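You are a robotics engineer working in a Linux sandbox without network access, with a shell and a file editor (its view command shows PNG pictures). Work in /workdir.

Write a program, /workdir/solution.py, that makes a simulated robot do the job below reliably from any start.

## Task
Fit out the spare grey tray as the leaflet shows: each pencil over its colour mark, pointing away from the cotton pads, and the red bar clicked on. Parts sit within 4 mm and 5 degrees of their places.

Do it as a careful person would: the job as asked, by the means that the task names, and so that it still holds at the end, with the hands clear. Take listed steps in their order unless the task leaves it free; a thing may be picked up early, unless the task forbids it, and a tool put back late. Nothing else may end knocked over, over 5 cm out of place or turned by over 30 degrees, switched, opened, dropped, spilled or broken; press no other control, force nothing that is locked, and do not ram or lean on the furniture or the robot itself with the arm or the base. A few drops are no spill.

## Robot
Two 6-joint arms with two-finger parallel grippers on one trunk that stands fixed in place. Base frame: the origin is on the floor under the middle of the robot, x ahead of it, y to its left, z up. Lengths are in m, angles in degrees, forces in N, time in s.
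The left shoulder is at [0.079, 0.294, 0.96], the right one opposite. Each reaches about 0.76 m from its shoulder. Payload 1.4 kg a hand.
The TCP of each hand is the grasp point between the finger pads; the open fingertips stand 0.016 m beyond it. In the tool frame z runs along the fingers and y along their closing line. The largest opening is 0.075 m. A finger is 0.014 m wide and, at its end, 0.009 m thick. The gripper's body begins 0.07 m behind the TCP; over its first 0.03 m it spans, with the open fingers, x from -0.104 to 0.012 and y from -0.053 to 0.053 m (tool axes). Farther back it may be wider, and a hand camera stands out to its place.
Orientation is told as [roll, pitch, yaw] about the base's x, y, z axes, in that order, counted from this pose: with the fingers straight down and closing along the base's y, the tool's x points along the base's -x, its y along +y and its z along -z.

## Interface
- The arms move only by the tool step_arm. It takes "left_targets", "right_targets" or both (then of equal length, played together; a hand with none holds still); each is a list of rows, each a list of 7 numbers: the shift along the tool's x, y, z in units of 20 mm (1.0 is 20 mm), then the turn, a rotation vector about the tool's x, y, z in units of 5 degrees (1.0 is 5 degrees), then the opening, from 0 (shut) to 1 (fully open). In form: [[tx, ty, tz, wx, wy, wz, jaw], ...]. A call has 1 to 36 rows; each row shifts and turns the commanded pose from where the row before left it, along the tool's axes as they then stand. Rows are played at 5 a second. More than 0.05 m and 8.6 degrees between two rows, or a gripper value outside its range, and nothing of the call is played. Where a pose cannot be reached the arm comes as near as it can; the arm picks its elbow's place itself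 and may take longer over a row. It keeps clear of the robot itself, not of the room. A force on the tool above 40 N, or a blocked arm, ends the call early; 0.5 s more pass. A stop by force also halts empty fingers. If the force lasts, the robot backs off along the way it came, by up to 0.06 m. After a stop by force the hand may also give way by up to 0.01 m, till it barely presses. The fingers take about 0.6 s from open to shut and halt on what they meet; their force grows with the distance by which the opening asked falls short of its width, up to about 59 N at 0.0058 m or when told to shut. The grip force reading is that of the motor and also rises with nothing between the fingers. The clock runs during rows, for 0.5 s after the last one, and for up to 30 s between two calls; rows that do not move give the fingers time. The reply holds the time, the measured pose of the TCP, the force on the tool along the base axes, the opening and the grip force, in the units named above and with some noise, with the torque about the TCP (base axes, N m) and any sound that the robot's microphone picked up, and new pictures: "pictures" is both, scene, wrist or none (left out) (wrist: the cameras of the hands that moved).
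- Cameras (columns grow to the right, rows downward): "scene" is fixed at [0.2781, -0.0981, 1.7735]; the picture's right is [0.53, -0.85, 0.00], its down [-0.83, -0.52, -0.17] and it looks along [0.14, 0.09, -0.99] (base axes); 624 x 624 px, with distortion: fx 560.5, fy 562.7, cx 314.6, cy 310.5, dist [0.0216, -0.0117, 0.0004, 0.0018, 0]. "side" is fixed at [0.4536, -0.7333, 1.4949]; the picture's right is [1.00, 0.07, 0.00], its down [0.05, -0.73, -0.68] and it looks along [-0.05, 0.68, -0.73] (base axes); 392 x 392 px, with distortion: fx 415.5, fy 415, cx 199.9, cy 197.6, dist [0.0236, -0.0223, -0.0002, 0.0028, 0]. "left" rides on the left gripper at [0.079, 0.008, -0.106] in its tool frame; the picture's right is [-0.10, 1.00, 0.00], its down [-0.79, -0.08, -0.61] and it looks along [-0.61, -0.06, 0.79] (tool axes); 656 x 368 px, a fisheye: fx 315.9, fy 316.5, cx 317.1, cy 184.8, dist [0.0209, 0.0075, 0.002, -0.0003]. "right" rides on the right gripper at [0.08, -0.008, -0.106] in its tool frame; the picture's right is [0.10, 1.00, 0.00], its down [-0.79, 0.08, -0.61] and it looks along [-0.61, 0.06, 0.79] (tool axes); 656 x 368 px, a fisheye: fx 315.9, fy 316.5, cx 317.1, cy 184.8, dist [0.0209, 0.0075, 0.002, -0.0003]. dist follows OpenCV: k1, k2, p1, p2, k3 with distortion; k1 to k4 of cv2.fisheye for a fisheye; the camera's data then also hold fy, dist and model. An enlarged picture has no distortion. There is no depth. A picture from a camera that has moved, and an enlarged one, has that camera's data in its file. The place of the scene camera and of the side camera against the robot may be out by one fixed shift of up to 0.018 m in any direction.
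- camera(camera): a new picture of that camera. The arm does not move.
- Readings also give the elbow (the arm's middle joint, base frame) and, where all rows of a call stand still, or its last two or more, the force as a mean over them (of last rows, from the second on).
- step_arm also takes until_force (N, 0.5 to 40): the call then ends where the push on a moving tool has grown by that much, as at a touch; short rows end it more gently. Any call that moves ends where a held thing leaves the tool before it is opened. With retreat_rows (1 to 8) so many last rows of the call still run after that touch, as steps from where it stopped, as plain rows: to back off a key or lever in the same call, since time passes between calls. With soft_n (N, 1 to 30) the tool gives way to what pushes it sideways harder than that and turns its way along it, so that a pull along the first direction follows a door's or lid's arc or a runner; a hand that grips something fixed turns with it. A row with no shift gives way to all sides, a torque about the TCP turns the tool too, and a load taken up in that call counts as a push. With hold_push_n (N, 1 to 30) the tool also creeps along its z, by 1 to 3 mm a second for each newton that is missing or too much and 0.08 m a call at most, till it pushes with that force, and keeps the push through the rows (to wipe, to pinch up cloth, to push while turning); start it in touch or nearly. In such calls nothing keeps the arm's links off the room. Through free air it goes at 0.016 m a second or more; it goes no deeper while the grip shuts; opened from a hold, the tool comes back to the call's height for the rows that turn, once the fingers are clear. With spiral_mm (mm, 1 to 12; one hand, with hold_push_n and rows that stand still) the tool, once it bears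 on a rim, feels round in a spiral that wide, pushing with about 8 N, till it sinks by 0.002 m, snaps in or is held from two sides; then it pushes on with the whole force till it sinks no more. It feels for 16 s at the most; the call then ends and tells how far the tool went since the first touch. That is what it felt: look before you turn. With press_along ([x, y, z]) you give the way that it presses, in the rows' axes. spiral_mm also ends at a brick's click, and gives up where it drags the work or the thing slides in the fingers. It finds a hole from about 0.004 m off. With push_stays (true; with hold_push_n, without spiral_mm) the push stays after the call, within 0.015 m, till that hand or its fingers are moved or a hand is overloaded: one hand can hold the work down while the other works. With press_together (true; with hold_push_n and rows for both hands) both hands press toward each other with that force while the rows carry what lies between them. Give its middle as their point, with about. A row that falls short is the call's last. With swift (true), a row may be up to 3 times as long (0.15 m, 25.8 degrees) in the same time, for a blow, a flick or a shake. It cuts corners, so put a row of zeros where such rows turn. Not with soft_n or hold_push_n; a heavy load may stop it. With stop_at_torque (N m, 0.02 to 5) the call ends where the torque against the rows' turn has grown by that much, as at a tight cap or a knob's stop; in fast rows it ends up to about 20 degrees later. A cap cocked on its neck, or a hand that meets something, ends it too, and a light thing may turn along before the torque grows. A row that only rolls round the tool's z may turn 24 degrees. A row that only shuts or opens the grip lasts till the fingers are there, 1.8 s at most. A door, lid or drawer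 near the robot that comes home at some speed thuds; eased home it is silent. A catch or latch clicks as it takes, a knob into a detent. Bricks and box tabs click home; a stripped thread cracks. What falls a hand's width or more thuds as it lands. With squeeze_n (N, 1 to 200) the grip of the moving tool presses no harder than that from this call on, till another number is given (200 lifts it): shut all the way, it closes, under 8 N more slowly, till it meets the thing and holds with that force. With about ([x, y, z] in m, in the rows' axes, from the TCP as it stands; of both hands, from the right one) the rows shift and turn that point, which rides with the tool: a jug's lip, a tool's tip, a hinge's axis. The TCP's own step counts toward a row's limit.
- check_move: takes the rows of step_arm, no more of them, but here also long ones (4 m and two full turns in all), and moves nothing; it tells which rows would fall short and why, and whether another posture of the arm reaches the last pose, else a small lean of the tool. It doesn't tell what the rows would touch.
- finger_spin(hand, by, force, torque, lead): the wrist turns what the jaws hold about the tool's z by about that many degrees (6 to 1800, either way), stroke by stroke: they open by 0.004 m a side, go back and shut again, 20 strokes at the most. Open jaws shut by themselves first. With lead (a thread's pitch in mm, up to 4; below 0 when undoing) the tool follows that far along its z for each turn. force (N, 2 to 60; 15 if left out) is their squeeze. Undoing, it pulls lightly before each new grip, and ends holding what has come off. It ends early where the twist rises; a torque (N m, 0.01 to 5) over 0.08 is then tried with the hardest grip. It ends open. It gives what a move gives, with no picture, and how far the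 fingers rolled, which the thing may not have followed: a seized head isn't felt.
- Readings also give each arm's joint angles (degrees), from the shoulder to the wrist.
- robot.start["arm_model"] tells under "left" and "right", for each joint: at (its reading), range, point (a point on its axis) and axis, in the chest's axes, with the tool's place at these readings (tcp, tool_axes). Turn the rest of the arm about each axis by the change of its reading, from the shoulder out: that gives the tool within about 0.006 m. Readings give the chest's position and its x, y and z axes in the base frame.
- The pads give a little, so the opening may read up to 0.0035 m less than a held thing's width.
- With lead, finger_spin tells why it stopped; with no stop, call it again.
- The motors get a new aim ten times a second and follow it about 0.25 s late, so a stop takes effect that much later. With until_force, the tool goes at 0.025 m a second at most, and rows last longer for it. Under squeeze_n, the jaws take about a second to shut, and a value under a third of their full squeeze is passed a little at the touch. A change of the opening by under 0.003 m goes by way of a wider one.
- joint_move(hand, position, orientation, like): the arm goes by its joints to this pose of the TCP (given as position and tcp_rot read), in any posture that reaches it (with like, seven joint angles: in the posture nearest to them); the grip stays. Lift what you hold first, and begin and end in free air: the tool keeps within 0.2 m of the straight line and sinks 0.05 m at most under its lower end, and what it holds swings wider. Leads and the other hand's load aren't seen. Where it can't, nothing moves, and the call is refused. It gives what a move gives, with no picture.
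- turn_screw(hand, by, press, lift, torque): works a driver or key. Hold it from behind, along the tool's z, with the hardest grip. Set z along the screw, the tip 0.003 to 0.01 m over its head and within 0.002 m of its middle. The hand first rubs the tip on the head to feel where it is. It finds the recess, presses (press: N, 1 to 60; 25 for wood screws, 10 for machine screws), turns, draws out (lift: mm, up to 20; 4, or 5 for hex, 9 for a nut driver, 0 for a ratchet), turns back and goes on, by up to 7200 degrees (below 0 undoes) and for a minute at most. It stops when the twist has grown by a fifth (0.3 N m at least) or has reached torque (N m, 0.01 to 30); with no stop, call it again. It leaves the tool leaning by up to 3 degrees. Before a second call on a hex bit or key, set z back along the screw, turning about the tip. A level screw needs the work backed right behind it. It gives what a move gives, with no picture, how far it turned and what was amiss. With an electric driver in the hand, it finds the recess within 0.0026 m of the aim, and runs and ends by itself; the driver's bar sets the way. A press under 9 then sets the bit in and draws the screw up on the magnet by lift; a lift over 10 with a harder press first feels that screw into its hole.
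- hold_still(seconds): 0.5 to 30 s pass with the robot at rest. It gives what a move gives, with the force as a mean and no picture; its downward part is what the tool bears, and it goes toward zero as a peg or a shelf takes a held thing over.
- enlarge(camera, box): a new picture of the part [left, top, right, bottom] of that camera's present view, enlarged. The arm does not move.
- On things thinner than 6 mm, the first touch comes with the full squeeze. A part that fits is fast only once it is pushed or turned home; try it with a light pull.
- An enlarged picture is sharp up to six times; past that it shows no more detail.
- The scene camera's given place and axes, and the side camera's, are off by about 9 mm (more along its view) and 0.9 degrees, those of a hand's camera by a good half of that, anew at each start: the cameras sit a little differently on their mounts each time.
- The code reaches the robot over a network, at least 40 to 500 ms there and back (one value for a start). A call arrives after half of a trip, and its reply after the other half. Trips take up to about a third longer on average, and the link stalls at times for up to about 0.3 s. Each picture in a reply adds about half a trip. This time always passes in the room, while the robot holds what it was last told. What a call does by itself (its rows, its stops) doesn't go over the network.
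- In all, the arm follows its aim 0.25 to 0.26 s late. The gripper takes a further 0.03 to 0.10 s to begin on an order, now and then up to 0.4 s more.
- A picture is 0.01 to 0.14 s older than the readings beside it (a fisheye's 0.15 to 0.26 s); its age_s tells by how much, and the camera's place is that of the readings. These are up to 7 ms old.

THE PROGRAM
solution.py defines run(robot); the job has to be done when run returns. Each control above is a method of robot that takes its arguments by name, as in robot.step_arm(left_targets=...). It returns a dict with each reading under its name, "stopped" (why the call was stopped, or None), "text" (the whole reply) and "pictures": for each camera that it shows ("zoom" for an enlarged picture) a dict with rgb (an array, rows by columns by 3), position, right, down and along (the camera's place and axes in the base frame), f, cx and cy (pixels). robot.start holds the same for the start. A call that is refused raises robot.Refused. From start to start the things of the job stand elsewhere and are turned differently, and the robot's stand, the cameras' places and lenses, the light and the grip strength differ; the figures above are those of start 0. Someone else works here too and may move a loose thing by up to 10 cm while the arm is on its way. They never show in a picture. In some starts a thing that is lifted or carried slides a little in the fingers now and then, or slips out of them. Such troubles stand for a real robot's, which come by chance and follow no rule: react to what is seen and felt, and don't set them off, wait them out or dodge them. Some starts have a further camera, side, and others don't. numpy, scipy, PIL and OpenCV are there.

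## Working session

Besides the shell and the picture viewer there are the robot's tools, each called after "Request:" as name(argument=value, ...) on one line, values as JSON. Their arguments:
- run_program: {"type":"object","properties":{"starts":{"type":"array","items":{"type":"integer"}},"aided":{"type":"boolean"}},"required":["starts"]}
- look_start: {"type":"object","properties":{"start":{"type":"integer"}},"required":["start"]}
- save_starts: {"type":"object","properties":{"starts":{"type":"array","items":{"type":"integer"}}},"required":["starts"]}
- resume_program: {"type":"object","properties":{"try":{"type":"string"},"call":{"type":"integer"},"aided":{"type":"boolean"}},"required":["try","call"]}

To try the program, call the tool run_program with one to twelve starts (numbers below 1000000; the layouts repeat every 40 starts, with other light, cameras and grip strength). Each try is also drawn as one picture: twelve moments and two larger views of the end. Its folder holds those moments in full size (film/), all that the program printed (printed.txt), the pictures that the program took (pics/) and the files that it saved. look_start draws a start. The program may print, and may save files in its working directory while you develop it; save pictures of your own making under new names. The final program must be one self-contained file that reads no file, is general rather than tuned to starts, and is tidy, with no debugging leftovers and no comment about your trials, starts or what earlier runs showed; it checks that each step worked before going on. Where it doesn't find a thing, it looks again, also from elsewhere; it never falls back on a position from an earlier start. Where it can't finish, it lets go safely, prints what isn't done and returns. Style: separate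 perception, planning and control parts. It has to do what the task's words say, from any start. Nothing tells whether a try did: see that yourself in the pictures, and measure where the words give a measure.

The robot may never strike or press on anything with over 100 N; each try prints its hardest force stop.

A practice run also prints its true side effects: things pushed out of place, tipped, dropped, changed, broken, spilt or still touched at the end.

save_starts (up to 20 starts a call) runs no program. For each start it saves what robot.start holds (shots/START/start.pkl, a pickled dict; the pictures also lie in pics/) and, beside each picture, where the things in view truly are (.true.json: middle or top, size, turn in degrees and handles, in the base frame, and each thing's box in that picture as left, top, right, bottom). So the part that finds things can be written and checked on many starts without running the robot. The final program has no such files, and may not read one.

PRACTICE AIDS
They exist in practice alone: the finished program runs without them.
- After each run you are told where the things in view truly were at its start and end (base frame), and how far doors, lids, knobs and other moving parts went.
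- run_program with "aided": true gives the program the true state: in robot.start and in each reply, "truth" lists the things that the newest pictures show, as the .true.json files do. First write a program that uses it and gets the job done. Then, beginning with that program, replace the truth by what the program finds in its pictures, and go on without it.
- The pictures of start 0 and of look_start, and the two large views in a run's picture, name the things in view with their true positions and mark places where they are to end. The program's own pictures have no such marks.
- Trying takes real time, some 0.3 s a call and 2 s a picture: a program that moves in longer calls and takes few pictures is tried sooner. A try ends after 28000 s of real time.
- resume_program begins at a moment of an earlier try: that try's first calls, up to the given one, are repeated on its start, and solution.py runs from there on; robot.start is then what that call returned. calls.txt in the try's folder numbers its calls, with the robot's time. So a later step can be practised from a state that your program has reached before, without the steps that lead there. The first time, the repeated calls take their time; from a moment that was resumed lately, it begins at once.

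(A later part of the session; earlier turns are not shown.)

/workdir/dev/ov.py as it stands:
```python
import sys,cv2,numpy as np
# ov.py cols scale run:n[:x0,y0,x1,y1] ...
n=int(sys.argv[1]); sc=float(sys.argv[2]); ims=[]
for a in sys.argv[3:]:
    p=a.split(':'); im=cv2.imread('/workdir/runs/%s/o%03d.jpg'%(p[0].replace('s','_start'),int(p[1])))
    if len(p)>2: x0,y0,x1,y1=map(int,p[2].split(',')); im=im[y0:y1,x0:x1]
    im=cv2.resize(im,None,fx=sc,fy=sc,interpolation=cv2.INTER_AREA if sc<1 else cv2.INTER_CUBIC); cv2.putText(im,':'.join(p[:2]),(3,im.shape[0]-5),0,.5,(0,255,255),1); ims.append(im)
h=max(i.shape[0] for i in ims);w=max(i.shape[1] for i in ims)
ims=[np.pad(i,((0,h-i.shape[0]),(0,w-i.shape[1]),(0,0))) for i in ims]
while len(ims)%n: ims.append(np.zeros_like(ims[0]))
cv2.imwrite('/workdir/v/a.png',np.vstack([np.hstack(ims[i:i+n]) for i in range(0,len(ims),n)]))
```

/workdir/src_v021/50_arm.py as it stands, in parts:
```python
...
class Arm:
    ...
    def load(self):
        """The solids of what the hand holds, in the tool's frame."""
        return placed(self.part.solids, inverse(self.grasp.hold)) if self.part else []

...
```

```bash
cd /workdir && grep -n "located yellow\|located.*lemon" runs/022_start14/out.txt | head; sed -n '/===== yellow/,$p' runs/022_start14/out.txt | cut -c1-150 | head -30; echo; sed -n '1,/^\[31 /p' runs/022_start14/out.txt | cut -c1-150
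```

```text
312:[353 822]   located yellow pencil (-47.8 274.5 18.1 -0.2 -0.2 -90.0) True
321:[364 854]   located yellow pencil (-47.8 274.5 18.1 -0.2 -0.2 -90.0) True
330:[375 887]   located yellow pencil (-47.8 274.5 18.1 -0.2 -0.2 -90.0) True
336:[381 887]   located yellow pencil (-47.8 274.5 18.1 -0.2 -0.2 -90.0) True
345:[392 928]   located yellow pencil (-47.8 274.5 18.1 -0.2 -0.2 -90.0) True
[343 796] ===== yellow pencil r1103
[343 796]   plan 22.5 l tip(-13.2 0.0 -3.8) z(0.0 0.0 -10.0) w7.1 open 23 roll -38
[345 811]  look l 0.91 369  (-2.9 -0.7 2.1) open 75.0
[345 811]   track yellow pencil sh 0.92 n 65 g 0.56 d (-0.5 -1.7 -0.0 0.0 -0.0 0.3)   TRUE-est (1.6 -1.1 0.9) tilt 2 h8
[345 811]   plan None
[345 811] PRINT yellow pencil: no hand can take it where it lies
[345 811]   free_hands
[345 811] ===== yellow pencil r1127
[353 822] survey scene (249.4 -63.0 746.8 0.1 0.1 -0.8)
[353 822]   located yellow pencil (-47.8 274.5 18.1 -0.2 -0.2 -90.0) True
[353 822]   plan 22.4 l tip(-26.5 0.0 -2.4) z(-3.4 0.0 -9.4) w7.1 open 23 roll -38
[356 842]  look l 0.93 382  (-0.8 0.1 0.8) open 75.0
[356 842]   track yellow pencil sh 0.80 n 45 g 0.72 d (-1.5 -1.8 -0.0 0.0 0.0 0.2)   TRUE-est (1.6 -2.0 0.9) tilt 2 h8
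[356 842]   plan None
[356 842] PRINT yellow pencil: no hand can take it where it lies
[356 842]   free_hands
[356 842] ===== yellow pencil r1172
[364 854] survey scene (249.4 -63.0 746.8 0.1 0.1 -0.8)
[364 854]   located yellow pencil (-47.8 274.5 18.1 -0.2 -0.2 -90.0) True
[364 854]   plan 22.4 l tip(-26.5 0.0 -2.4) z(-3.4 0.0 -9.4) w7.1 open 23 roll -38
[367 876]  look l 0.93 380  (-0.5 0.6 0.8) open 75.0
[367 876]   track yellow pencil sh 0.82 n 46 g 0.71 d (-1.5 -1.8 0.0 0.0 0.0 0.2)   TRUE-est (1.6 -2.0 0.9) tilt 2 h8
[367 876]   plan None
[367 876] PRINT yellow pencil: no hand can take it where it lies
[367 876]   free_hands
[367 876] ===== yellow pencil r1231
[375 887] survey scene (249.4 -63.0 746.8 0.1 0.1 -0.8)
[375 887]   located yellow pencil (-47.8 274.5 18.1 -0.2 -0.2 -90.0) True
[375 887]   plan None
[375 887] PRINT yellow pencil: no hand can take it where it lies

[10 10] survey scene (249.4 -63.0 746.8 0.1 0.1 -0.8)
[10 10]   located first pencil rest (202.2 75.8 8.8 -15.6 -179.2 0.3) False
[10 10]   located second pencil rest (150.1 -107.0 8.8 0.2 0.2 72.9) False
[10 10]   located cotton pads (42.6 -342.4 9.3 8.4 -6.0 142.4) False
[10 10]   located green eraser (48.9 -260.9 7.3 -0.9 -0.2 6.1) False
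[10 10]   located pink eraser (32.0 -196.9 7.3 -0.9 -0.7 75.8) False
[10 10]   located red bar (286.4 -108.0 -2.4 76.5 73.9 63.5) False
[13 43]  look l 0.74 702  (-7.8 3.3 -1.8) open 75.2
[15 49]  look l 0.89 288  (14.0 1.9 -1.7) open 75.2
[17 53]  look l 0.84 404  (-0.3 -0.7 1.3) open 75.2
[19 57]  look l 0.91 831  (2.3 -0.2 0.2) open 75.2
[21 62]  look l 0.84 311  (-0.5 -0.4 -1.6) open 75.2
[21 62] mount (1.8 -4.7 -8.0 -0.4 0.0 -0.1) off (0.6 0.6 -0.2 2.8 -0.9 -0.5)
[26 81]  look r 0.36 191 UNFIXED MULTI (-0.1 -0.2 0.0) open 74.9
[28 87]  look r 0.85 263  MULTI (-0.5 -32.5 -5.2) open 74.9
[28 87] PRINT right camera: the board does not show where it should
[28 87]   free_hands
[30 93]  look r 0.80 500  (4.9 -1.2 0.7) open 74.9
[32 99]  look r 0.88 623  (3.3 -6.9 -1.8) open 74.9
[34 104]  look r 0.87 293  (-0.5 -0.9 -0.8) open 74.9
[36 108]  look r 0.80 425  (3.1 2.3 -2.0) open 74.9
[38 112]  look r 0.89 246  (0.1 0.1 0.6) open 74.9
[38 112] mount (-0.2 -0.1 -0.1 -0.3 -0.2 0.2) off (0.3 0.3 -0.1 4.5 0.6 -1.7)
[38 112] ===== divider r166
[38 112]   plan 5.1 l tip(31.0 0.0 1.7) z(-1.7 0.0 -9.8) w3.0 open 21 roll -12
[43 130]  look l 0.92 568  (0.2 0.4 2.3) open 75.2
[43 130]   track divider sh 0.92 n 68 g 0.02 d (-0.0 0.5 -0.0 0.0 0.0 -0.1)   TRUE-est (0.1 -0.3 0.0) tilt 0 h26
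[43 130]   plan 5.2 l tip(31.0 0.0 1.7) z(-1.7 0.0 -9.8) w3.0 open 21 roll -12
[44 133]    jaw 20.7 -> 21.0 0.1
[46 136]    creep (3.8 -2.1 -0.0 -0.3 -0.8 -0.0) F (1.4 -0.8 0.0)
[47 138]    creep (-0.7 -0.2 -0.2 0.1 0.2 0.0) F (4.5 -1.3 -1.5)
[48 139]    jaw 0.0 -> 1.9 25.7
[49 140]    creep (0.1 0.4 -3.9 0.2 -0.0 -0.0) F (-0.5 0.9 -1.8)
[52 146]  look l 0.87 840  (0.1 1.1 -0.1) open 1.5
[52 146]   in_hand divider sh 0.61 n 40 g 0.73 d (0.0 -0.2 -0.2 -0.6 -0.1 0.2)   TRUE-est (1.9 -1.2 0.7) tilt 0 h27
[54 149]  look l 0.91 894  (-0.0 -0.0 1.2) open 1.5
[54 149]   in_hand divider sh 0.98 n 56 g 0.84 d (0.0 -0.7 -0.0 -3.0 -0.2 0.1)   TRUE-est (1.6 -0.7 0.4) tilt 7 h42
[55 151]    creep (1.4 0.4 -1.2 -0.1 -0.0 0.1) F (-0.6 2.6 -0.4)
[56 152]    creep (1.2 -0.3 0.6 -0.1 0.0 0.0) F (1.8 -1.4 -0.9)
[57 154]    creep (0.2 -0.1 6.1 0.1 0.1 0.0) F (-0.7 0.8 5.1)
[60 157]  look l 0.90 891  (-0.4 0.3 -0.5) open 1.5
[60 157]   in_hand divider sh 0.82 n 41 g 0.85 d (0.0 0.0 -0.2 0.1 -0.1 -0.2)   TRUE-est (1.3 -0.8 0.3) tilt 7 h40
[61 159]    creep (-1.8 0.1 -1.8 0.3 0.5 -0.1) F (-1.8 1.5 1.0)
[62 162]    creep (-1.0 -0.1 0.3 0.1 0.0 0.0) F (-0.1 -0.5 0.3)
[63 163]    creep (-1.3 0.3 5.0 0.1 0.4 0.1) F (0.7 0.6 3.2)
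[64 165]    jaw 10.0 -> 10.1 0.0
[65 166]    creep (0.6 -0.2 1.3 -0.1 -0.1 0.0) F (0.1 -0.3 -1.2)
[69 174]  look l 0.85 388  (-0.8 2.0 1.0) open 74.6
[69 174]   in_place divider sh 0.68 n 49 g -0.13 d (0.0 0.9 -0.0 -0.1 0.0 0.1)   TRUE-est (-0.0 -1.4 -0.1) tilt 0 h26
[69 174] ===== first pencil rest r228
[69 174]   plan None
[69 174] PRINT first pencil rest: no hand can take it where it lies
[69 174]   free_hands
[69 174] ===== first pencil rest r426
[77 212] survey scene (249.4 -63.0 746.8 0.1 0.1 -0.8)
[77 212]   located first pencil rest (193.8 77.7 8.8 -0.3 0.2 170.0) False
[77 212]   plan 8.2 r tip(31.0 0.0 -2.3) z(-3.4 0.0 -9.4) w6.0 open 22 roll -0
[80 234]  look r 0.76 604  (2.2 -0.0 0.7) open 74.9
[80 234]   track first pencil rest sh 1.00 n 78 g 0.42 d (-0.4 -0.2 0.0 0.4 -0.0 -0.2)   TRUE-est (-0.3 -0.8 0.2) tilt 0 h18
[80 234]   plan 8.1 r tip(31.0 0.0 -2.3) z(-3.4 0.0 -9.4) w6.0 open 22 roll -0
[81 240]    jaw 22.0 -> 21.9 0.0
[83 244]    creep (0.2 0.2 3.0 -0.0 0.0 0.1) F (-1.0 -1.0 2.5)
[84 244]    creep (0.2 0.6 3.0 0.1 -0.0 0.0) F (1.1 0.2 2.1)
[85 245]    creep (0.1 0.6 2.8 0.0 -0.0 0.0) F (0.4 1.1 5.1)
[86 248]    jaw 0.0 -> 5.4 26.2
[87 249]    creep (-0.7 -1.2 -2.1 -0.4 0.2 0.0) F (0.7 -0.2 -2.5)
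[90 258]  look r 0.86 811  (-0.1 -0.9 -0.5) open 5.4
[90 258]   in_hand first pencil rest sh 1.00 n 54 g 0.33 d (0.2 -0.0 -0.3 0.8 -0.3 0.2)   TRUE-est (0.4 -0.3 0.1) tilt 1 h20
[92 262]  look r 0.86 778  (-0.5 0.0 0.9) open 5.4
[92 262]   in_hand first pencil rest sh 1.00 n 98 g 0.41 d (-0.1 0.0 -0.1 0.4 -0.1 0.0)   TRUE-est (-0.3 -0.4 -0.4) tilt 7 h33
[93 263]    creep (0.3 -0.5 -0.0 -0.1 -0.2 0.0) F (-1.5 -2.3 0.2)
[94 265]    creep (0.4 0.1 1.4 -0.0 -0.1 -0.1) F (0.2 0.8 0.3)
[95 268]    creep (0.4 0.7 2.9 0.0 0.0 -0.2) F (1.3 1.1 4.7)
[96 270]    creep (0.1 1.3 12.5 0.3 0.3 0.0) F (4.3 0.7 9.6)
[99 273]  look r 0.84 757  (0.3 0.1 0.4) open 5.4
[99 273]   in_hand first pencil rest sh 1.00 n 94 g 0.34 d (0.6 -0.3 -0.3 0.1 -0.3 0.4)   TRUE-est (-0.7 -0.2 -5.5) tilt 5 h29
[100 275]    creep (0.8 0.9 0.9 -0.0 -0.4 0.1) F (-1.9 -1.4 0.3)
[101 276]    creep (0.9 0.7 -0.1 0.3 -0.1 0.1) F (0.4 0.9 0.2)
[102 277]    creep (0.3 0.2 2.9 0.1 0.0 -0.1) F (0.3 0.7 0.7)
[103 281]    creep (-0.2 -0.5 2.6 -0.3 0.2 -0.1) F (3.0 1.6 4.9)
[104 282]    creep (-0.1 -0.0 12.0 -0.3 0.3 -0.0) F (1.1 -0.4 7.0)
[107 286]  look r 0.85 750  (0.0 0.8 0.6) open 5.4
[107 286]   in_hand first pencil rest sh 1.00 n 101 g 0.36 d (0.6 0.0 -0.2 0.1 -0.3 0.0)   TRUE-est (-0.7 -0.6 -5.6) tilt 5 h30
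[108 288]    creep (0.1 -0.1 -0.5 0.1 0.1 -0.1) F (1.4 1.2 -0.3)
[109 289]    creep (-0.6 -0.2 2.0 -0.0 0.2 -0.1) F (0.8 0.3 2.0)
[110 292]    creep (-0.8 0.0 2.2 -0.0 0.5 -0.2) F (3.5 0.6 4.4)
[111 294]    creep (-0.7 -0.2 12.1 -0.2 0.5 -0.1) F (2.4 -1.0 7.4)
[112 296] PRINT first pencil rest: it does not go down its slots
[112 296]   free_hands
[114 302]   lower (115.0 -25.0 -4.1 0.0 0.0 90.0)
[116 305]    creep (-0.5 -0.5 2.6 -0.3 0.0 0.1) F (-2.4 -2.8 2.2)
[117 306]    creep (-0.8 -0.8 2.4 -0.4 0.1 0.1) F (-1.4 -2.1 1.1)
[118 308]    creep (-1.3 -1.3 5.2 -0.6 0.3 0.1) F (0.0 -0.1 3.0)
[119 309]    jaw 14.0 -> 14.3 0.0
[120 310]    creep (1.2 1.5 1.8 0.3 -0.3 0.0) F (0.0 1.8 -0.1)
[122 313] ===== first pencil rest r554
[122 313]   plan 4.4 r tip(15.5 0.0 -2.3) z(-3.4 0.0 -9.4) w6.0 open 22 roll -0
[124 318]  look r 0.90 286  (0.5 1.7 0.2) open 75.1
[124 318]   track first pencil rest sh 0.99 n 171 g 0.47 d (-0.5 -1.8 -0.0 0.5 -0.0 0.1)   TRUE-est (-1.5 -0.0 -5.3) tilt 0 h18
[124 318]   plan 4.4 r tip(15.5 0.0 -2.3) z(-3.4 0.0 -9.4) w6.0 open 22 roll 0
[125 324]    jaw 22.0 -> 22.3 0.1
[127 327]    creep (-0.5 -0.6 0.4 -0.2 0.2 -0.1) F (0.0 -0.3 0.9)
[128 329]    jaw 0.0 -> 4.4 50.4
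[129 330]    creep (1.1 0.7 0.6 -0.1 -0.0 -0.0) F (2.2 1.5 -1.5)
[132 337]  look r 0.85 789  (-0.0 -0.2 -0.7) open 5.0
[132 337]   in_hand first pencil rest sh 1.00 n 92 g 0.30 d (0.1 -0.2 -0.4 0.8 -0.2 0.1)   TRUE-est (0.1 -1.6 -5.7) tilt 0 h19
[134 340]  look r 0.85 850  (-0.2 0.4 1.0) open 5.0
[134 340]   in_hand first pencil rest sh 0.99 n 85 g 0.41 d (0.1 -0.0 -0.3 0.6 -0.1 -0.1)   TRUE-est (-0.6 -1.2 -6.2) tilt 7 h34
[135 342]    creep (0.7 0.6 0.7 0.1 -0.1 -0.2) F (-0.7 -0.5 0.0)
[136 345]    creep (-1.0 -0.2 0.6 -0.1 0.3 0.0) F (0.5 -0.5 0.3)
[137 347]    creep (-0.8 -0.0 5.9 -0.0 0.2 0.0) F (-1.3 -0.5 6.0)
[140 351]  look r 0.88 883  (-0.2 0.9 0.8) open 5.0
[140 351]   in_hand first pencil rest sh 0.99 n 89 g 0.40 d (0.2 -0.0 -0.2 0.1 -0.0 0.1)   TRUE-est (-0.2 -1.8 -6.3) tilt 7 h33
[141 353]    creep (0.3 0.4 0.0 0.0 -0.2 -0.0) F (1.3 1.1 -0.7)
[142 354]    creep (-0.9 -0.9 0.0 -0.3 0.3 -0.1) F (-0.9 -0.9 0.5)
[143 357]    creep (-2.8 -0.1 3.3 0.2 0.7 -0.1) F (1.5 -0.3 3.3)
[144 359]    creep (-2.4 -0.1 13.3 0.1 0.7 -0.1) F (1.0 -1.2 9.0)
[147 363]  look r 0.86 834  (-0.5 0.4 0.9) open 5.0
[147 363]   in_hand first pencil rest sh 1.00 n 89 g 0.31 d (-0.0 0.1 0.2 0.0 0.2 -0.2)   TRUE-est (-0.2 -1.6 -3.0) tilt 18 h57
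[148 365]    creep (1.1 -0.0 0.6 -0.0 -0.2 -0.1) F (-0.1 -0.2 1.6)
[149 368]    creep (-0.5 0.6 3.5 -0.1 0.5 0.0) F (1.7 0.4 3.3)
[150 370]    creep (-0.7 -0.2 6.4 -0.3 0.5 0.0) F (0.1 -0.6 6.0)
[151 372] PRINT first pencil rest: it does not go down its slots
[151 372]   free_hands
[153 378]   lower (115.0 0.0 -4.1 0.0 0.0 90.0)
[155 382]    creep (-0.5 -0.5 4.6 -0.4 0.1 -0.1) F (-1.3 -0.3 2.3)
[156 383]    creep (-0.8 -1.4 3.6 -0.5 0.3 -0.1) F (-1.4 -2.2 3.7)
[157 384]    creep (-0.7 -1.2 3.7 -0.5 0.3 -0.0) F (-2.6 -0.7 4.2)
[158 385]    jaw 14.0 -> 13.9 0.0
[159 387]    creep (-0.1 -0.6 1.0 -0.1 0.0 -0.0) F (0.2 0.3 -0.3)
[161 390] ===== first pencil rest r640
[161 390]   plan 5.1 r tip(31.0 0.0 -3.0) z(-1.7 0.0 -9.8) w6.0 open 22 roll 0
[163 396]  look r 0.81 331  (-0.1 1.8 1.4) open 75.0
[163 396]   track first pencil rest sh 0.99 n 138 g 0.52 d (-0.1 -1.4 0.0 0.3 -0.0 -0.1)   TRUE-est (-0.6 -0.6 -3.7) tilt 0 h18
[163 396]   plan 5.0 r tip(31.0 0.0 -3.0) z(-1.7 0.0 -9.8) w6.0 open 22 roll -0
[164 402]    jaw 22.0 -> 22.2 0.0
[166 405]    creep (0.2 -0.4 -0.9 -0.0 0.0 -0.0) F (-0.4 0.3 0.8)
[167 407]    jaw 0.0 -> 5.7 26.5
[168 408]    creep (0.3 0.5 -0.2 -0.2 0.1 0.0) F (1.8 0.3 -0.5)
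[171 415]  look r 0.87 780  (-2.3 0.5 -0.9) open 5.7
[171 415]   in_hand first pencil rest sh 1.00 n 57 g 0.30 d (0.3 -0.0 -0.4 1.0 -0.3 -0.0)   TRUE-est (1.3 -1.4 -2.7) tilt 1 h19
[173 418]  look r 0.85 783  (0.5 1.1 1.0) open 5.7
[173 418]   in_hand first pencil rest sh 1.00 n 91 g 0.39 d (-0.0 -0.0 -0.3 0.0 -0.1 0.0)   TRUE-est (1.2 -1.7 -2.3) tilt 7 h33
[174 420]    creep (-0.2 1.4 0.8 0.2 -0.0 0.1) F (1.2 1.1 -0.2)
[175 421]    creep (1.1 -0.8 0.2 -0.1 -0.2 0.1) F (1.5 1.9 0.3)
[176 422]    creep (0.7 0.5 -1.0 0.1 0.1 -0.1) F (0.6 0.2 0.4)
[177 425]    creep (-0.6 -0.1 1.4 -0.1 0.2 0.1) F (-0.2 -1.0 0.0)
[178 427]    creep (-0.3 0.6 4.5 0.0 0.2 0.1) F (1.0 -0.5 2.9)
[179 428]    jaw 13.0 -> 13.6 0.1
[180 430]    creep (-0.0 -0.2 0.8 -0.1 0.1 -0.0) F (0.2 -0.6 -0.7)
[184 438]  look r 0.77 396  (-1.6 -0.7 -0.4) open 74.5
[184 438]   in_place first pencil rest sh 1.00 n 45 g 0.17 d (0.5 -0.4 -0.0 0.2 -0.0 -0.1)   TRUE-est (0.5 -1.6 0.1) tilt 0 h18
[184 438] ===== second pencil rest r707
[184 438]   plan 4.0 r tip(0.0 0.0 -1.7) z(-5.0 0.0 -8.7) w6.0 open 22 roll 0
[186 445]  look r 0.86 379  (0.3 1.9 1.5) open 74.5
[186 445]   track second pencil rest sh 0.98 n 171 g 0.41 d (-0.0 0.3 0.1 0.3 0.0 -0.0)   TRUE-est (0.3 -1.0 0.1) tilt 0 h18
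[186 445]   plan 4.1 r tip(0.0 0.0 -1.7) z(-5.0 0.0 -8.7) w6.0 open 22 roll 0
[187 451]    jaw 22.0 -> 21.3 0.0
[189 454]    creep (-2.6 -2.2 -0.6 -0.6 0.8 -0.1) F (0.6 1.6 1.7)
[190 455]    creep (0.6 -0.6 1.3 -0.2 0.2 -0.1) F (-2.0 -1.3 0.9)
[191 457]    jaw 0.0 -> 5.5 25.4
[192 458]    creep (-1.4 -1.1 -1.3 -0.3 0.5 0.0) F (0.1 -0.3 -0.6)
[195 464]  look r 0.85 714  (-1.0 0.3 0.1) open 5.5
[195 464]   in_hand second pencil rest sh 0.93 n 40 g 0.31 d (4.6 0.2 0.2 0.5 0.0 0.2)   TRUE-est (-4.2 -2.2 -0.2) tilt 1 h19
[197 468]  look r 0.85 734  (0.2 0.2 -0.1) open 5.5
[197 468]   in_hand second pencil rest sh 0.95 n 41 g 0.26 d (-0.0 0.0 -0.0 0.2 -0.0 -0.1)   TRUE-est (-3.7 -2.3 0.1) tilt 7 h34
[198 470]    creep (-0.6 1.5 -0.4 0.1 0.0 0.3) F (-0.2 -0.3 0.8)
[199 473]    creep (3.3 0.4 0.7 0.2 -0.5 0.1) F (-0.5 -0.3 2.0)
[200 474]    creep (2.8 0.7 -0.5 0.3 -0.9 -0.1) F (0.6 -0.6 2.4)
[201 476]    jaw 13.0 -> 13.5 0.0
[202 477]    creep (1.1 0.9 0.2 -0.0 0.0 -0.0) F (0.7 -0.1 -0.8)
[206 486]  look r 0.80 435  (1.2 0.1 -0.6) open 75.0
[206 486]   in_place second pencil rest sh 1.00 n 45 g 0.24 d (-0.5 -0.1 -0.0 0.2 -0.0 0.1)   TRUE-est (-1.5 -0.9 0.1) tilt 0 h18
[206 486] ===== pink pencil r765
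[206 486]   plan 3.0 l tip(-26.5 0.0 -3.8) z(0.0 0.0 -10.0) w7.1 open 23 roll 0
[211 510]  look l 0.79 638  (-0.1 -0.9 -2.0) open 74.6
[211 510]   track pink pencil sh 0.94 n 74 g 0.73 d (0.4 -0.0 0.0 0.0 -0.1 -0.0)   TRUE-est (-0.4 -0.5 1.2) tilt 1 h8
[211 510]   plan 3.0 l tip(-26.5 0.0 -3.8) z(0.0 0.0 -10.0) w7.1 open 23 roll 0
[212 518]    jaw 23.1 -> 22.5 0.1
[214 520]    creep (-1.2 0.4 -0.6 -0.0 0.1 -0.0) F (0.9 0.5 1.6)
[215 523]    jaw 0.0 -> 6.1 25.3
[216 524]    creep (2.2 -0.8 -0.8 -0.1 -0.2 -0.0) F (0.0 0.3 -0.6)
[219 530]  look l 0.79 387  (1.1 -0.6 1.1) open 6.1
[219 530]   in_hand pink pencil sh 0.95 n 39 g 0.57 d (-0.3 0.1 -0.0 -0.0 -0.1 0.2)   TRUE-est (-0.6 -0.5 1.0) tilt 40 h10
[219 530]   lower (0.0 0.0 15.0 14.0 0.0 0.0)
[221 534]    creep (0.2 0.3 0.3 0.2 0.0 0.0) F (-0.2 -0.4 0.0)
[222 535]    jaw 11.1 -> 11.1 0.1
[223 537]    creep (0.8 -0.3 1.0 -0.2 -0.1 -0.0) F (0.2 0.4 0.1)
[226 541]  look l 0.79 395  (1.1 0.5 -0.1) open 75.1
[226 541]   in_place pink pencil sh 1.00 n 68 g 0.72 d (-1.7 -0.2 -0.1 -0.1 -0.2 -0.5)   TRUE-est (-1.0 -0.7 0.4) tilt 67 h10
[226 541] ===== purple pencil r829
[226 541]   plan 2.5 l tip(-26.5 0.0 -3.8) z(0.0 0.0 -10.0) w7.1 open 23 roll -12
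[228 550]  look l 0.83 629  (-0.4 -0.2 -1.2) open 75.1
[228 550]   track purple pencil sh 0.92 n 70 g 0.56 d (0.8 -0.5 0.1 -0.0 -0.1 -0.3)   TRUE-est (0.3 -0.3 1.7) tilt 0 h8
[228 550]   plan 2.6 l tip(-26.5 0.0 -3.8) z(0.0 0.0 -10.0) w7.1 open 23 roll -12
[229 558]    jaw 23.1 -> 22.6 0.0
[231 562]    creep (-1.9 -0.8 0.4 0.1 -0.1 -0.1) F (-0.2 0.5 1.3)
[232 562]    creep (-1.4 -0.1 0.6 0.1 0.2 -0.4) F (-1.4 0.4 0.8)
[233 564]    jaw 0.0 -> 5.7 46.1
[234 565]    creep (1.6 -0.7 0.3 -0.1 -0.3 -0.0) F (0.0 0.1 -1.7)
[237 572]  look l 0.84 446  (0.6 -0.2 -0.3) open 5.9
[237 572]   in_hand purple pencil sh 1.00 n 41 g 0.57 d (1.1 -0.3 0.3 0.0 0.1 0.0)   TRUE-est (-0.4 0.0 1.6) tilt 20 h9
[237 572]   lower (0.0 0.0 11.0 0.0 0.0 0.0)
[239 575]    creep (-0.0 1.1 0.1 0.2 -0.1 -0.0) F (-1.3 2.0 1.5)
[240 577]    jaw 11.1 -> 11.1 0.2
[241 578]    creep (-0.0 -0.3 1.2 -0.1 -0.0 -0.0) F (0.2 -0.2 -1.2)
[244 582]  look l 0.86 522  (0.7 0.5 -0.2) open 74.7
[244 582]   in_place purple pencil sh 0.88 n 60 g 0.58 d (-2.3 -0.4 -0.2 0.1 0.3 -0.6)   TRUE-est (-1.3 -0.3 0.5) tilt 21 h10
[246 588]  look l 0.86 762  (0.3 0.5 0.2) open 74.7
[246 588]   in_place purple pencil sh 0.99 n 74 g 0.65 d (-3.1 -0.1 -0.1 -0.0 0.2 -0.3)   TRUE-est (-1.7 -1.1 0.4) tilt 21 h10
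[246 588]   SLIDE -3.1
[251 606]  look r 0.73 366  (0.8 -0.5 -0.5) open 75.0
[251 606]   in_place purple pencil sh 0.91 n 68 g 0.56 d (-2.5 -0.4 -0.1 0.1 0.1 -0.6)   TRUE-est (-1.3 -0.5 0.4) tilt 21 h10
[252 612]    jaw 5.5 -> 8.1 0.0
[254 615]    creep (-0.2 0.3 2.7 -0.1 -0.0 0.1) F (0.3 -0.3 4.8)
[255 616]    creep (0.6 -0.3 1.7 -0.2 0.1 0.1) F (0.0 1.2 4.5)
[256 617] STOPPED stopped in row 3 (right hand): the held thing left the tool; the commanded pose is now the measured one
[256 617] EXTRA [('stopped in row 3 (right hand)', 'the held thing left the tool; the commanded pose is now the measured one')]
[257 618] PRINT purple pencil: stopped in row 3 (right hand): the held thing left the tool; the commanded pose is now the measured one
[257 618]   free_hands
[258 619]    jaw 10.2 -> 10.5 0.0
[259 620]    creep (-0.2 -0.1 -0.6 0.2 -0.1 0.0) F (0.4 0.4 -0.7)
[261 623] ===== purple pencil r911
[263 628]  look r 0.83 691  (1.5 1.7 0.2) open 74.8
[263 628]   in_place purple pencil sh 0.99 n 77 g 0.64 d (-2.9 -0.1 -0.1 0.0 0.1 0.0)   TRUE-est (-1.6 -0.9 0.4) tilt 23 h10
[263 628]   SLIDE -2.9
[265 634]  look r 0.79 397  (1.1 -0.8 -0.4) open 74.8
[265 634]   in_place purple pencil sh 0.91 n 68 g 0.56 d (-2.5 -0.3 -0.1 0.0 0.0 -0.2)   TRUE-est (-1.5 -0.5 0.4) tilt 23 h10
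[266 640]    jaw 5.5 -> 10.8 1.4
[268 643]    creep (-2.3 -2.8 0.4 -0.2 0.4 0.0) F (-1.0 -2.0 1.0)
[269 644]    creep (1.3 0.3 0.1 0.3 -0.4 -0.0) F (-0.1 -1.9 1.3)
[270 646]    creep (1.3 0.2 3.5 0.1 -0.6 0.0) F (1.0 -0.3 3.8)
[271 647]    creep (1.3 1.4 2.6 0.1 -0.5 -0.0) F (-1.5 -1.3 6.0)
[272 648]    creep (1.8 2.2 2.6 0.2 -0.5 -0.0) F (0.7 0.8 6.5)
[273 649]    creep (0.2 -0.2 1.0 0.0 -0.3 0.1) F (0.3 0.2 -0.5)
[276 653]  look r 0.77 394  (0.2 0.5 0.3) open 74.7
[276 653]   in_place purple pencil sh 0.91 n 67 g 0.60 d (-1.5 -0.4 -0.1 0.0 0.0 -0.2)   TRUE-est (-1.3 0.5 0.4) tilt 23 h10
[276 653] ===== blue pencil r940
[276 653]   plan 2.1 l tip(-26.5 0.0 -3.8) z(0.0 0.0 -10.0) w7.1 open 23 roll 0
[281 674]  look l 0.73 461  (-0.5 0.8 -0.1) open 74.7
[281 674]   track blue pencil sh 0.92 n 68 g 0.59 d (0.8 -1.3 0.0 0.0 -0.1 -0.2)   TRUE-est (0.3 -1.6 2.1) tilt 0 h8
[281 674]   plan 2.1 l tip(-26.5 0.0 -3.8) z(0.0 0.0 -10.0) w7.1 open 23 roll 0
[282 681]    jaw 23.1 -> 23.0 0.0
[284 684]    creep (-1.9 0.3 -0.8 -0.1 0.4 -0.1) F (-0.4 -0.7 0.6)
[285 685]    creep (0.4 0.6 -0.7 0.0 -0.2 0.0) F (-1.3 0.3 0.4)
[286 687]    jaw 0.0 -> 6.1 28.7
[287 688]    creep (0.9 -0.1 0.6 -0.1 -0.6 0.0) F (1.4 0.0 0.1)
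[290 694]  look l 0.82 486  (1.3 -0.1 0.6) open 6.1
[290 694]   in_hand blue pencil sh 0.95 n 37 g 0.56 d (0.3 -0.3 0.1 0.1 -0.1 -0.1)   TRUE-est (-1.2 0.2 2.4) tilt 12 h10
[290 694]   ERR (0, -4.0)
[290 694]   lower (4.0 0.0 11.0 0.0 0.0 0.0)
[292 698]    creep (-0.4 1.2 1.0 -0.1 0.2 -0.0) F (-2.3 4.5 -0.5)
[293 699]    creep (-1.4 3.0 -1.2 0.5 0.3 -0.0) F (-0.3 1.6 0.4)
[294 700]    creep (1.2 -2.2 1.3 -0.5 -0.2 -0.0) F (0.5 -1.2 -0.2)
[295 701]    creep (-0.9 2.7 -1.2 0.4 0.2 0.0) F (1.7 -3.4 0.2)
[296 703]    jaw 11.1 -> 10.9 0.1
[297 704]    creep (-0.0 -0.1 1.3 -0.0 -0.0 0.0) F (-1.0 -0.8 -0.3)
[300 708]  look l 0.82 530  (-0.4 0.6 -1.0) open 74.9
[300 708]   in_place blue pencil sh 0.99 n 68 g 0.61 d (-1.1 -0.6 -0.1 0.0 -0.2 -0.1)   TRUE-est (-0.7 -0.1 0.4) tilt 5 h8
[300 708] ===== turquoise pencil r996
[300 708]   plan 2.9 l tip(-26.5 0.0 -3.8) z(0.0 0.0 -10.0) w7.1 open 23 roll 0
[302 719]  look l 0.86 548  (-0.9 0.3 -1.0) open 74.9
[302 719]   track turquoise pencil sh 0.92 n 73 g 0.62 d (-0.1 -0.1 -0.1 0.0 0.0 -0.3)   TRUE-est (-0.0 -1.4 0.3) tilt 1 h8
[302 719]   plan 3.0 l tip(-26.5 0.0 -3.8) z(0.0 0.0 -10.0) w7.1 open 23 roll 0
[303 725]    jaw 23.1 -> 23.1 0.0
[305 728]    creep (-2.0 0.6 -1.6 -0.0 0.2 0.0) F (0.3 0.0 0.5)
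[306 728]    creep (-2.7 0.8 -1.4 0.0 0.4 0.0) F (-1.0 -0.1 -0.6)
[307 729]    creep (-0.2 0.6 -0.6 0.1 0.0 -0.0) F (0.9 -0.8 -0.8)
[308 731]    jaw 0.0 -> 6.2 24.1
[309 732]    creep (-0.6 0.5 -0.7 0.0 0.1 0.1) F (-0.3 -0.9 -2.0)
[312 741]  look l 0.88 550  (1.6 -1.0 0.8) open 6.2
[312 741]   in_hand turquoise pencil sh 1.00 n 42 g 0.59 d (-0.2 -0.1 0.0 0.1 0.1 0.0)   TRUE-est (-0.9 -0.3 -0.6) tilt 21 h9
[312 741]   lower (0.0 0.0 15.0 -14.0 0.0 0.0)
[314 745]    creep (-1.8 1.2 -0.4 0.1 0.3 0.0) F (-1.8 3.3 0.5)
[315 746]    creep (-1.2 1.0 -0.3 0.2 0.1 -0.0) F (0.2 0.3 0.8)
[316 747]    creep (-0.9 0.5 -2.8 0.3 0.2 -0.1) F (0.8 -1.7 1.2)
[317 748]    creep (-0.4 -0.2 -1.2 0.0 0.1 -0.0) F (3.0 -3.9 -0.7)
[318 749]    jaw 11.1 -> 11.1 0.0
[319 751]    creep (0.4 -2.6 1.1 -0.4 -0.2 0.0) F (0.7 -1.0 -0.9)
[322 755]  look l 0.85 541  (-0.1 0.4 -0.0) open 74.8
[322 755]   in_place turquoise pencil sh 0.90 n 60 g 0.66 d (-1.2 -0.3 -0.0 -0.1 -0.1 -0.1)   TRUE-est (-1.4 -1.2 0.3) tilt 24 h10
[322 755] ===== green pencil r1050
[322 755]   plan 3.1 l tip(-26.5 0.0 -3.8) z(0.0 0.0 -10.0) w7.1 open 23 roll 0
[324 763]  look l 0.83 490  (0.0 1.1 -1.7) open 74.8
[324 763]   track green pencil sh 0.94 n 68 g 0.53 d (0.7 -0.7 0.0 0.0 -0.1 -0.2)   TRUE-est (-0.2 -0.4 2.2) tilt 5 h8
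[324 763]   plan 3.1 l tip(-26.5 0.0 -3.8) z(0.0 0.0 -10.0) w7.1 open 23 roll 0
[325 769]    jaw 23.1 -> 25.6 0.2
[327 772]    creep (-2.1 -0.1 -1.8 0.0 0.3 -0.2) F (0.4 -0.1 0.8)
[328 773]    creep (-2.5 -0.0 -0.6 0.1 0.5 0.1) F (1.3 -1.0 -1.3)
[329 774]    creep (0.7 -1.0 -0.5 -0.1 -0.3 0.0) F (1.0 -0.2 -0.3)
[330 776]    jaw 0.0 -> 6.0 25.1
[331 777]    creep (0.5 -0.4 -2.0 0.1 0.3 -0.0) F (0.0 0.3 -1.1)
[334 783]  look l 0.87 584  (0.3 -1.1 0.6) open 6.0
[334 783]   in_hand green pencil sh 0.95 n 39 g 0.51 d (-0.6 -0.2 0.1 0.0 -0.0 -0.0)   TRUE-est (-0.6 -1.0 0.8) tilt 9 h11
[334 783]   lower (0.0 0.0 15.0 -14.0 0.0 0.0)
[336 787]    creep (-1.4 1.0 -1.2 0.3 0.2 -0.1) F (-1.7 2.6 -0.1)
[337 788]    creep (-0.5 -0.5 -0.9 0.0 -0.0 0.0) F (-0.8 1.0 -0.6)
[338 789]    creep (-1.1 0.8 -0.1 0.4 0.3 0.0) F (-0.6 1.3 0.6)
[339 790]    jaw 11.1 -> 11.1 0.0
[340 792]    creep (0.5 -3.0 2.5 -0.3 -0.1 0.1) F (-0.3 -2.2 -0.4)
[343 796]  look l 0.83 545  (1.0 -0.7 0.9) open 75.0
[343 796]   in_place green pencil sh 0.97 n 66 g 0.59 d (-1.6 -0.3 0.1 0.0 -0.1 -0.2)   TRUE-est (-1.0 -1.6 0.2) tilt 7 h8
[343 796] ===== yellow pencil r1103
[343 796]   plan 22.5 l tip(-13.2 0.0 -3.8) z(0.0 0.0 -10.0) w7.1 open 23 roll -38
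[345 811]  look l 0.91 369  (-2.9 -0.7 2.1) open 75.0
[345 811]   track yellow pencil sh 0.92 n 65 g 0.56 d (-0.5 -1.7 -0.0 0.0 -0.0 0.3)   TRUE-est (1.6 -1.1 0.9) tilt 2 h8
[345 811]   plan None
[345 811] PRINT yellow pencil: no hand can take it where it lies
[345 811]   free_hands
[345 811] ===== yellow pencil r1127
[353 822] survey scene (249.4 -63.0 746.8 0.1 0.1 -0.8)
[353 822]   located yellow pencil (-47.8 274.5 18.1 -0.2 -0.2 -90.0) True
[353 822]   plan 22.4 l tip(-26.5 0.0 -2.4) z(-3.4 0.0 -9.4) w7.1 open 23 roll -38
[356 842]  look l 0.93 382  (-0.8 0.1 0.8) open 75.0
[356 842]   track yellow pencil sh 0.80 n 45 g 0.72 d (-1.5 -1.8 -0.0 0.0 0.0 0.2)   TRUE-est (1.6 -2.0 0.9) tilt 2 h8
[356 842]   plan None
[356 842] PRINT yellow pencil: no hand can take it where it lies
[356 842]   free_hands
[356 842] ===== yellow pencil r1172
[364 854] survey scene (249.4 -63.0 746.8 0.1 0.1 -0.8)
[364 854]   located yellow pencil (-47.8 274.5 18.1 -0.2 -0.2 -90.0) True
[364 854]   plan 22.4 l tip(-26.5 0.0 -2.4) z(-3.4 0.0 -9.4) w7.1 open 23 roll -38
[367 876]  look l 0.93 380  (-0.5 0.6 0.8) open 75.0
[367 876]   track yellow pencil sh 0.82 n 46 g 0.71 d (-1.5 -1.8 0.0 0.0 0.0 0.2)   TRUE-est (1.6 -2.0 0.9) tilt 2 h8
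[367 876]   plan None
[367 876] PRINT yellow pencil: no hand can take it where it lies
[367 876]   free_hands
[367 876] ===== yellow pencil r1231
[375 887] survey scene (249.4 -63.0 746.8 0.1 0.1 -0.8)
[375 887]   located yellow pencil (-47.8 274.5 18.1 -0.2 -0.2 -90.0) True
[375 887]   plan None
[375 887] PRINT yellow pencil: no hand can take it where it lies
[375 887]   free_hands
[375 887] ===== yellow pencil r1255
[381 887] survey scene (249.4 -63.0 746.8 0.1 0.1 -0.8)
[381 887]   located yellow pencil (-47.8 274.5 18.1 -0.2 -0.2 -90.0) True
[381 887]   plan 23.9 l tip(-13.2 0.0 -0.8) z(1.7 -0.0 -9.8) w7.1 open 17 roll -38
[384 914]  look l 0.68 305  MULTI (0.5 0.6 1.0) open 75.0
[384 914]   track yellow pencil sh 0.93 n 67 g 0.58 d (-1.0 -1.9 -0.0 -0.0 0.0 0.4)   TRUE-est (1.7 -1.5 0.9) tilt 2 h8
[384 914]   plan None
[384 914] PRINT yellow pencil: no hand can take it where it lies
[384 914]   free_hands
[384 914] ===== yellow pencil r1309
[392 928] survey scene (249.4 -63.0 746.8 0.1 0.1 -0.8)
[392 928]   located yellow pencil (-47.8 274.5 18.1 -0.2 -0.2 -90.0) True
[392 928]   plan 23.8 l tip(-13.2 0.0 -3.1) z(-1.7 0.0 -9.8) w7.1 open 23 roll -38
[395 949]  look l 0.91 357  (0.3 0.8 0.5) open 75.0
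[395 949]   track yellow pencil sh 0.84 n 54 g 0.68 d (-1.0 -1.8 -0.0 0.0 0.0 0.4)   TRUE-est (1.6 -1.5 0.9) tilt 2 h8
[395 949]   plan None
[395 949] PRINT yellow pencil: no hand can take it where it lies
[395 949] PRINT Given up at: yellow pencil
[395 949]   free_hands
[397 959] PRINT Not done: yellow pencil, orange pencil, red pencil, cotton pads, green eraser, pink eraser, red bar
[397 959] END r1356
```

```bash
cd /workdir && cat src/34_lookout.py src/32_locate.py
```

```text
class Lookout:
    """Takes pictures, and keeps the world and the hands' models true to what they show."""

    TILES = ((80, -270), (80, 0), (80, 270), (260, -200), (260, 200))
    USUAL_BOARD = shift(330, 0, BOARD_HEIGHT)

    def __init__(self, robot, world):
        self.robot, self.world = robot, world
        self.cameras = [name for name in ("scene", "side") if name in robot.start["pictures"]]
        self.board = None

    def survey(self, camera):
        """The work area as a fixed camera shows it; None if the board cannot be made out."""
        whole = View(self.robot.camera(camera=camera)["pictures"][camera])
        known = self.board is not None
        whole.pose = inverse(self.board if known else self.USUAL_BOARD) @ whole.given
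        solids, spread = self.world.board + self.world.tray, np.diag([20, 20, 20, 1.2, 1.2, 1.2]) ** 2
        blinds = placed(chest_solids(), whole.pose @ inverse(whole.given))
        guesses = match_board(whole, solids, range(-6, 7, 3) if known else range(-30, 31, 3), 100 if known else 400, blinds)
        fix = max((CameraFix([whole], solids, guess, spread, reach=10) for guess in guesses), key=lambda f: f.count)
        if fix.share < 0.35:
            return None
        whole.pose = fix.pose
        tiles = [self._zoom(camera, whole, spot) for spot in self.TILES]
        whole.pose = CameraFix(tiles, solids, fix.pose, spread / 9, reach=8).pose
        board = whole.given @ inverse(whole.pose)
        self.board = self.board if known else board
        return Survey(tiles + [whole], self.world, placed(chest_solids(), inverse(board)))

    def _zoom(self, camera, whole, spot):
        half = whole.size[0] * 0.185
        middle = np.clip(whole.project(np.array([*spot, 0.0])), half, whole.size - half)
        corners = [int(v) for v in np.r_[middle - half, middle + half]]
        return View(self.robot.enlarge(camera=camera, box=corners)["pictures"]["zoom"])

    def locate(self, survey, parts):
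        """Looks for parts in a survey. Each takes the pose found; those not found lose theirs."""
        for part in parts:
            part.pose = None
        for part in reversed(parts):
            sighting = survey.in_store(part)
            part.seated = sighting is not None
            sighting = sighting or survey.find(part)
            part.pose = sighting and part.upright(sighting.pose)

    def look(self, arm, others, without):
        """A picture from a hand's camera, which also corrects that hand's model.

        `others` are further solids that may hide things; `without` is a part not to rely on.
        """
        view, model, world = arm.picture(), arm.model, self.world
        marks = world.board + world.tray + world.shapes(lambda part: part.seated and part is not without)
        loose = world.shapes(lambda part: not part.seated or part is without)
        guess, doubt = view.pose, model.doubt()
        riders = placed(hand_mask(arm.opening) + arm.load, inverse(model.mount)) + placed(loose + others, inverse(guess))
        reach = 5 + 3 * math.sqrt(4 * np.trace(doubt[:3, :3]) + 30 * np.trace(doubt[3:, 3:]))
        fix = CameraFix([view], marks, guess, doubt, riders, min(reach, 30))
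        if fix.share < 0.72 and (reach > 30 or fix.missed > 60):
            view.pose = guess
            guesses = match_board(view, marks, range(-12, 13, 3), 110, placed(riders, guess))[:2]
            guesses += [shift(x, y) @ guess for x, y in ((0, 30), (0, -30), (20, 0), (-20, 0))]
            fixes = [CameraFix([view], marks, other, model.doubt(loose=True), riders, 25) for other in guesses]
            better = [f for f in fixes if f.share > max(fix.share + 0.12, 0.68) and f.count > 120]
            if better:
                fix = max(better, key=lambda f: f.share)
                model.loosen()
        view.fixed = fix.share > (0.68 if reach > 30 else 0.56) and fix.count > 25
        view.at_odds = not view.fixed and fix.missed > 100
        if view.fixed:
            model.correct(fix.pose, fix.information)
        view.pose, view.hand = model.camera(), placed(hand_mask(arm.opening), model.tool())
        return view

    def track(self, view, part):
        """Finds a part anew in a hand's view, near where it was or else anywhere. Tells whether it is found."""
        world, sighting = self.world, None
        if part.pose is not None:
            guesses = [(part.pose, lying_spread(part.pose, 3, *((0.4, 0.4) if part.seated else (0.9, 1.3)), 2))]
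            if not part.seated:
                guesses += [world.lying(part, levelled(part.pose) @ shift(slide)) for slide in (0, -7, 7)]
            sighting = sight(view, part, guesses, world.solids(part) + view.hand)
        if sighting is None or not sighting.likely:
            sighting = Survey([view], world, view.hand).find(part)
            part.seated = part.seated and sighting is None
        if sighting is not None:
            part.pose = part.upright(sighting.pose)
        return sighting is not None

    def in_hand(self, view, arm):
        """The tool's pose on the part that a hand holds, as its view shows it; None if the part is not there."""
        pads = shift(z=FINGERTIP - 4)
        spread = np.diag([1.5, 0.4, 1.2, 1.0, 1.2, 0.8]) ** 2
        holds = [shift(slide) @ arm.grasp.hold @ pads for slide in (0, -5, 5)]
        guesses = [(arm.pose @ pads @ inverse(hold), adjoint(hold) @ spread @ adjoint(hold).T) for hold in holds]
        sighting = sight(view, arm.part, guesses, self.world.solids() + view.hand, ranging=False)
        if sighting.likely:
            return inverse(sighting.pose) @ arm.pose
        return None if sighting.ruled_out else arm.grasp.hold

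    def offered(self, view, giver, where):
        """The pose of a part that the other hand holds near `where`; None if it is not there."""
        fingers = placed(hand_mask(giver.opening), where @ giver.grasp.hold)
        spread = np.diag([3.0, 3.0, 3.0, 1.5, 1.5, 1.5]) ** 2
        guesses = [(where @ shift(0, y), spread) for y in (0, 6, -6)]
        sighting = sight(view, giver.part, guesses, self.world.solids() + view.hand + fingers, ranging=False)
        if sighting.likely:
            return sighting.pose
        return None if sighting.ruled_out else where

    def in_place(self, view, part):
        """The sighting of a part that should sit in its place, but may have caught on something."""
        guesses = [(part.goal, lying_spread(part.goal, 2, 0.6, 1.0, 2))]
        if part.kind in ("wall", "block"):
            guesses += [self.world.lying(part, part.goal @ shift(x, y)) for x, y in ((-6, 0), (6, 0), (0, -4), (0, 4))]
        return sight(view, part, guesses, self.world.solids(part) + view.hand)
class CameraFix:
    """A camera's pose in the board's frame, from the known things that its views show.

    `guess` and `covariance` (small motions in the camera's frame) tell what is known before;
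    `riders` are things that move with the camera, in its frame.
    """

    def __init__(self, views, solids, guess, covariance, riders=(), reach=8.0):
        for view in views:
            view.pose = guess
        spread = -adjoint(guess) @ np.linalg.cholesky(covariance)
        fit = Fit(views, solids, np.eye(4), spread, placed(riders, guess), reach)
        self.pose = inverse(fit.pose) @ guess
        self.share, self.count, self.missed = fit.share, fit.count, fit.missed
        back = np.linalg.inv(np.linalg.cholesky(covariance))
        self.information = back.T @ (fit.information - np.eye(6)) @ back
        for view in views:
            view.pose = self.pose


def silhouette(view, solids):
    """The pixels of a view that some solids cover."""
    columns, rows = view.size
    grid = np.stack(np.meshgrid(np.arange(0.0, columns, 4), np.arange(0.0, rows, 4)), -1)
    covered = cast(solids, view.pose[:3, 3], view.rays(grid.reshape(-1, 2)))[0] >= 0
    covered = ndimage.binary_dilation(covered.reshape(grid.shape[:2]))
    return np.kron(covered, np.ones((4, 4), bool))[:rows, :columns]


def overhead(view, frame, xs, ys, z, hidden):
    """A picture's log colours on a level grid (rows along y), and where the picture shows it."""
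    grid = np.stack(np.broadcast_arrays(xs[None], ys[:, None], z), -1)
    pixels = view.project(carry(frame, grid))
    shown = view.shows(pixels)
    columns, rows = np.int32(pixels[shown]).T
    shown[shown] = ~hidden[rows, columns]
    return view.sample(pixels), shown


def match_board(view, solids, yaws, reach, blinds=()):
    """Poses of a camera, best first, at which its picture lies best on the board's pattern.

    They are sought from the view's present pose, turned by `yaws` and shifted by up to `reach`.
    """
    cell = 4.0
    xs, ys = (np.arange(low - 12, high + 12, cell) for low, high in (BOARD_X, BOARD_Y))
    eye = np.array([0, 0, 1e5])
    grid = np.stack(np.broadcast_arrays(xs[None], ys[:, None], 0), -1).reshape(-1, 3)
    tones = np.array([TONES.get(s.material, TONES["wall"]) for s in solids])[cast(solids, eye, unit(grid - eye))[0]]
    pattern = cv2.GaussianBlur(np.float32(shade_split(tones).reshape(len(ys), len(xs), 3)), (0, 0), 0.7)
    wide_xs, wide_ys = (np.arange(v[0] - reach, v[-1] + reach, cell) for v in (xs, ys))
    hidden = silhouette(view, blinds)
    guesses = []
    for yaw in yaws:
        tones, shown = overhead(view, turn(Z_AXIS, yaw), wide_xs, wide_ys, 0, hidden)
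        picture = np.float32(shade_split(tones))
        picture[~shown] = picture[shown].mean(0) if shown.any() else 0
        scores = cv2.matchTemplate(picture, pattern, cv2.TM_CCOEFF_NORMED)
        _, score, _, (column, row) = cv2.minMaxLoc(scores)
        board = turn(Z_AXIS, yaw) @ shift(wide_xs[column] - xs[0], wide_ys[row] - ys[0])
        guesses.append((score, inverse(board) @ view.pose))
    return [guess for _, guess in sorted(guesses, key=lambda g: -g[0])[:4]]


def fit_mount(views, lens, opening):
    """A hand camera's pose on the tool, from the fingers in its views; None if they do not show."""
    scenery = [box((-3000, 3000), (-3000, 3000), (300, 310), "backdrop", False),
               box((-310, -300), (-3000, 3000), (-3000, 3000), "backdrop", False),
               box((-104, 14), (-80, 80), (-110, -54), UNKNOWN, False)]
    views = [copy.copy(view) for view in views]
    for view in views:
        view.pose = lens
    fingers, spread = finger_solids(opening), np.diag([4, 4, 4, 1, 1, 1])
    rough = max((Fit([view], fingers, np.eye(4), spread, scenery, 35) for view in views), key=lambda f: f.share)
    fit = Fit(views, fingers, rough.pose, spread, scenery, 6)
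    return inverse(fit.pose) @ lens if fit.share > 0.55 else None
```

```bash
cd /workdir && python dev/ov.py 2 0.75 022s14:92 022s14:99 022s14:124 022s14:163 && python - <<'E'
import pickle
R=pickle.load(open('runs/022_start14/rec.pkl','rb'))
for n in (80,92,99,124,147,163,184):
    t=R[n][2].get('truth'); t=t.get('things') if isinstance(t,dict) else t
    print(n,[(x['name'][-9:],x['centre'],x['yaw'],x['tilt'],x['foot_top_z'],x['size']) for x in t if 'rest' in x['name'] or 'tray' in x['name'] and 'div' not in x['name']])
E
```

```text
80 [('ncil rest', [0.45, 0.032, 0.757], 80.0, 0, [0.748, 0.766], [0.006, 0.133, 0.018]), ('ncil rest', [0.406, -0.153, 0.757], -17.0, 0, [0.748, 0.766], [0.006, 0.133, 0.018])]
92 [('ncil rest', [0.252, -0.049, 0.806], -90.0, 7, [0.79, 0.823], [0.006, 0.133, 0.018]), ('ncil rest', [0.406, -0.153, 0.757], -17.0, 0, [0.748, 0.766], [0.006, 0.133, 0.018]), ('grey tray', [0.257, -0.045, 0.763], -90.0, 0, [0.748, 0.778], [0.308, 0.146, 0.03])]
99 [('ncil rest', [0.249, -0.051, 0.798], -90.0, 5, [0.783, 0.812], [0.006, 0.133, 0.018]), ('ncil rest', [0.406, -0.153, 0.757], -17.0, 0, [0.748, 0.766], [0.006, 0.133, 0.018]), ('grey tray', [0.256, -0.045, 0.763], -90.0, 0, [0.748, 0.778], [0.308, 0.146, 0.03])]
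124 [('ncil rest', [0.37, -0.077, 0.757], 0.0, 0, [0.748, 0.766], [0.006, 0.133, 0.018]), ('ncil rest', [0.406, -0.153, 0.757], -17.0, 0, [0.748, 0.766], [0.006, 0.133, 0.018])]
147 [('ncil rest', [0.254, -0.052, 0.798], -90.0, 18, [0.77, 0.827], [0.006, 0.133, 0.018]), ('ncil rest', [0.406, -0.153, 0.757], -17.0, 0, [0.748, 0.766], [0.006, 0.133, 0.018]), ('grey tray', [0.257, -0.047, 0.763], -90.0, 0, [0.748, 0.778], [0.308, 0.146, 0.03])]
163 [('ncil rest', [0.371, -0.052, 0.757], 0.0, 0, [0.748, 0.766], [0.006, 0.133, 0.018]), ('ncil rest', [0.406, -0.153, 0.757], -17.0, 0, [0.748, 0.766], [0.006, 0.133, 0.018])]
184 [('ncil rest', [0.257, -0.052, 0.761], -90.0, 0, [0.752, 0.77], [0.006, 0.133, 0.018]), ('ncil rest', [0.406, -0.153, 0.757], -17.0, 0, [0.748, 0.766], [0.006, 0.133, 0.018]), ('grey tray', [0.257, -0.047, 0.763], -90.0, 0, [0.748, 0.778], [0.308, 0.146, 0.03])]
```

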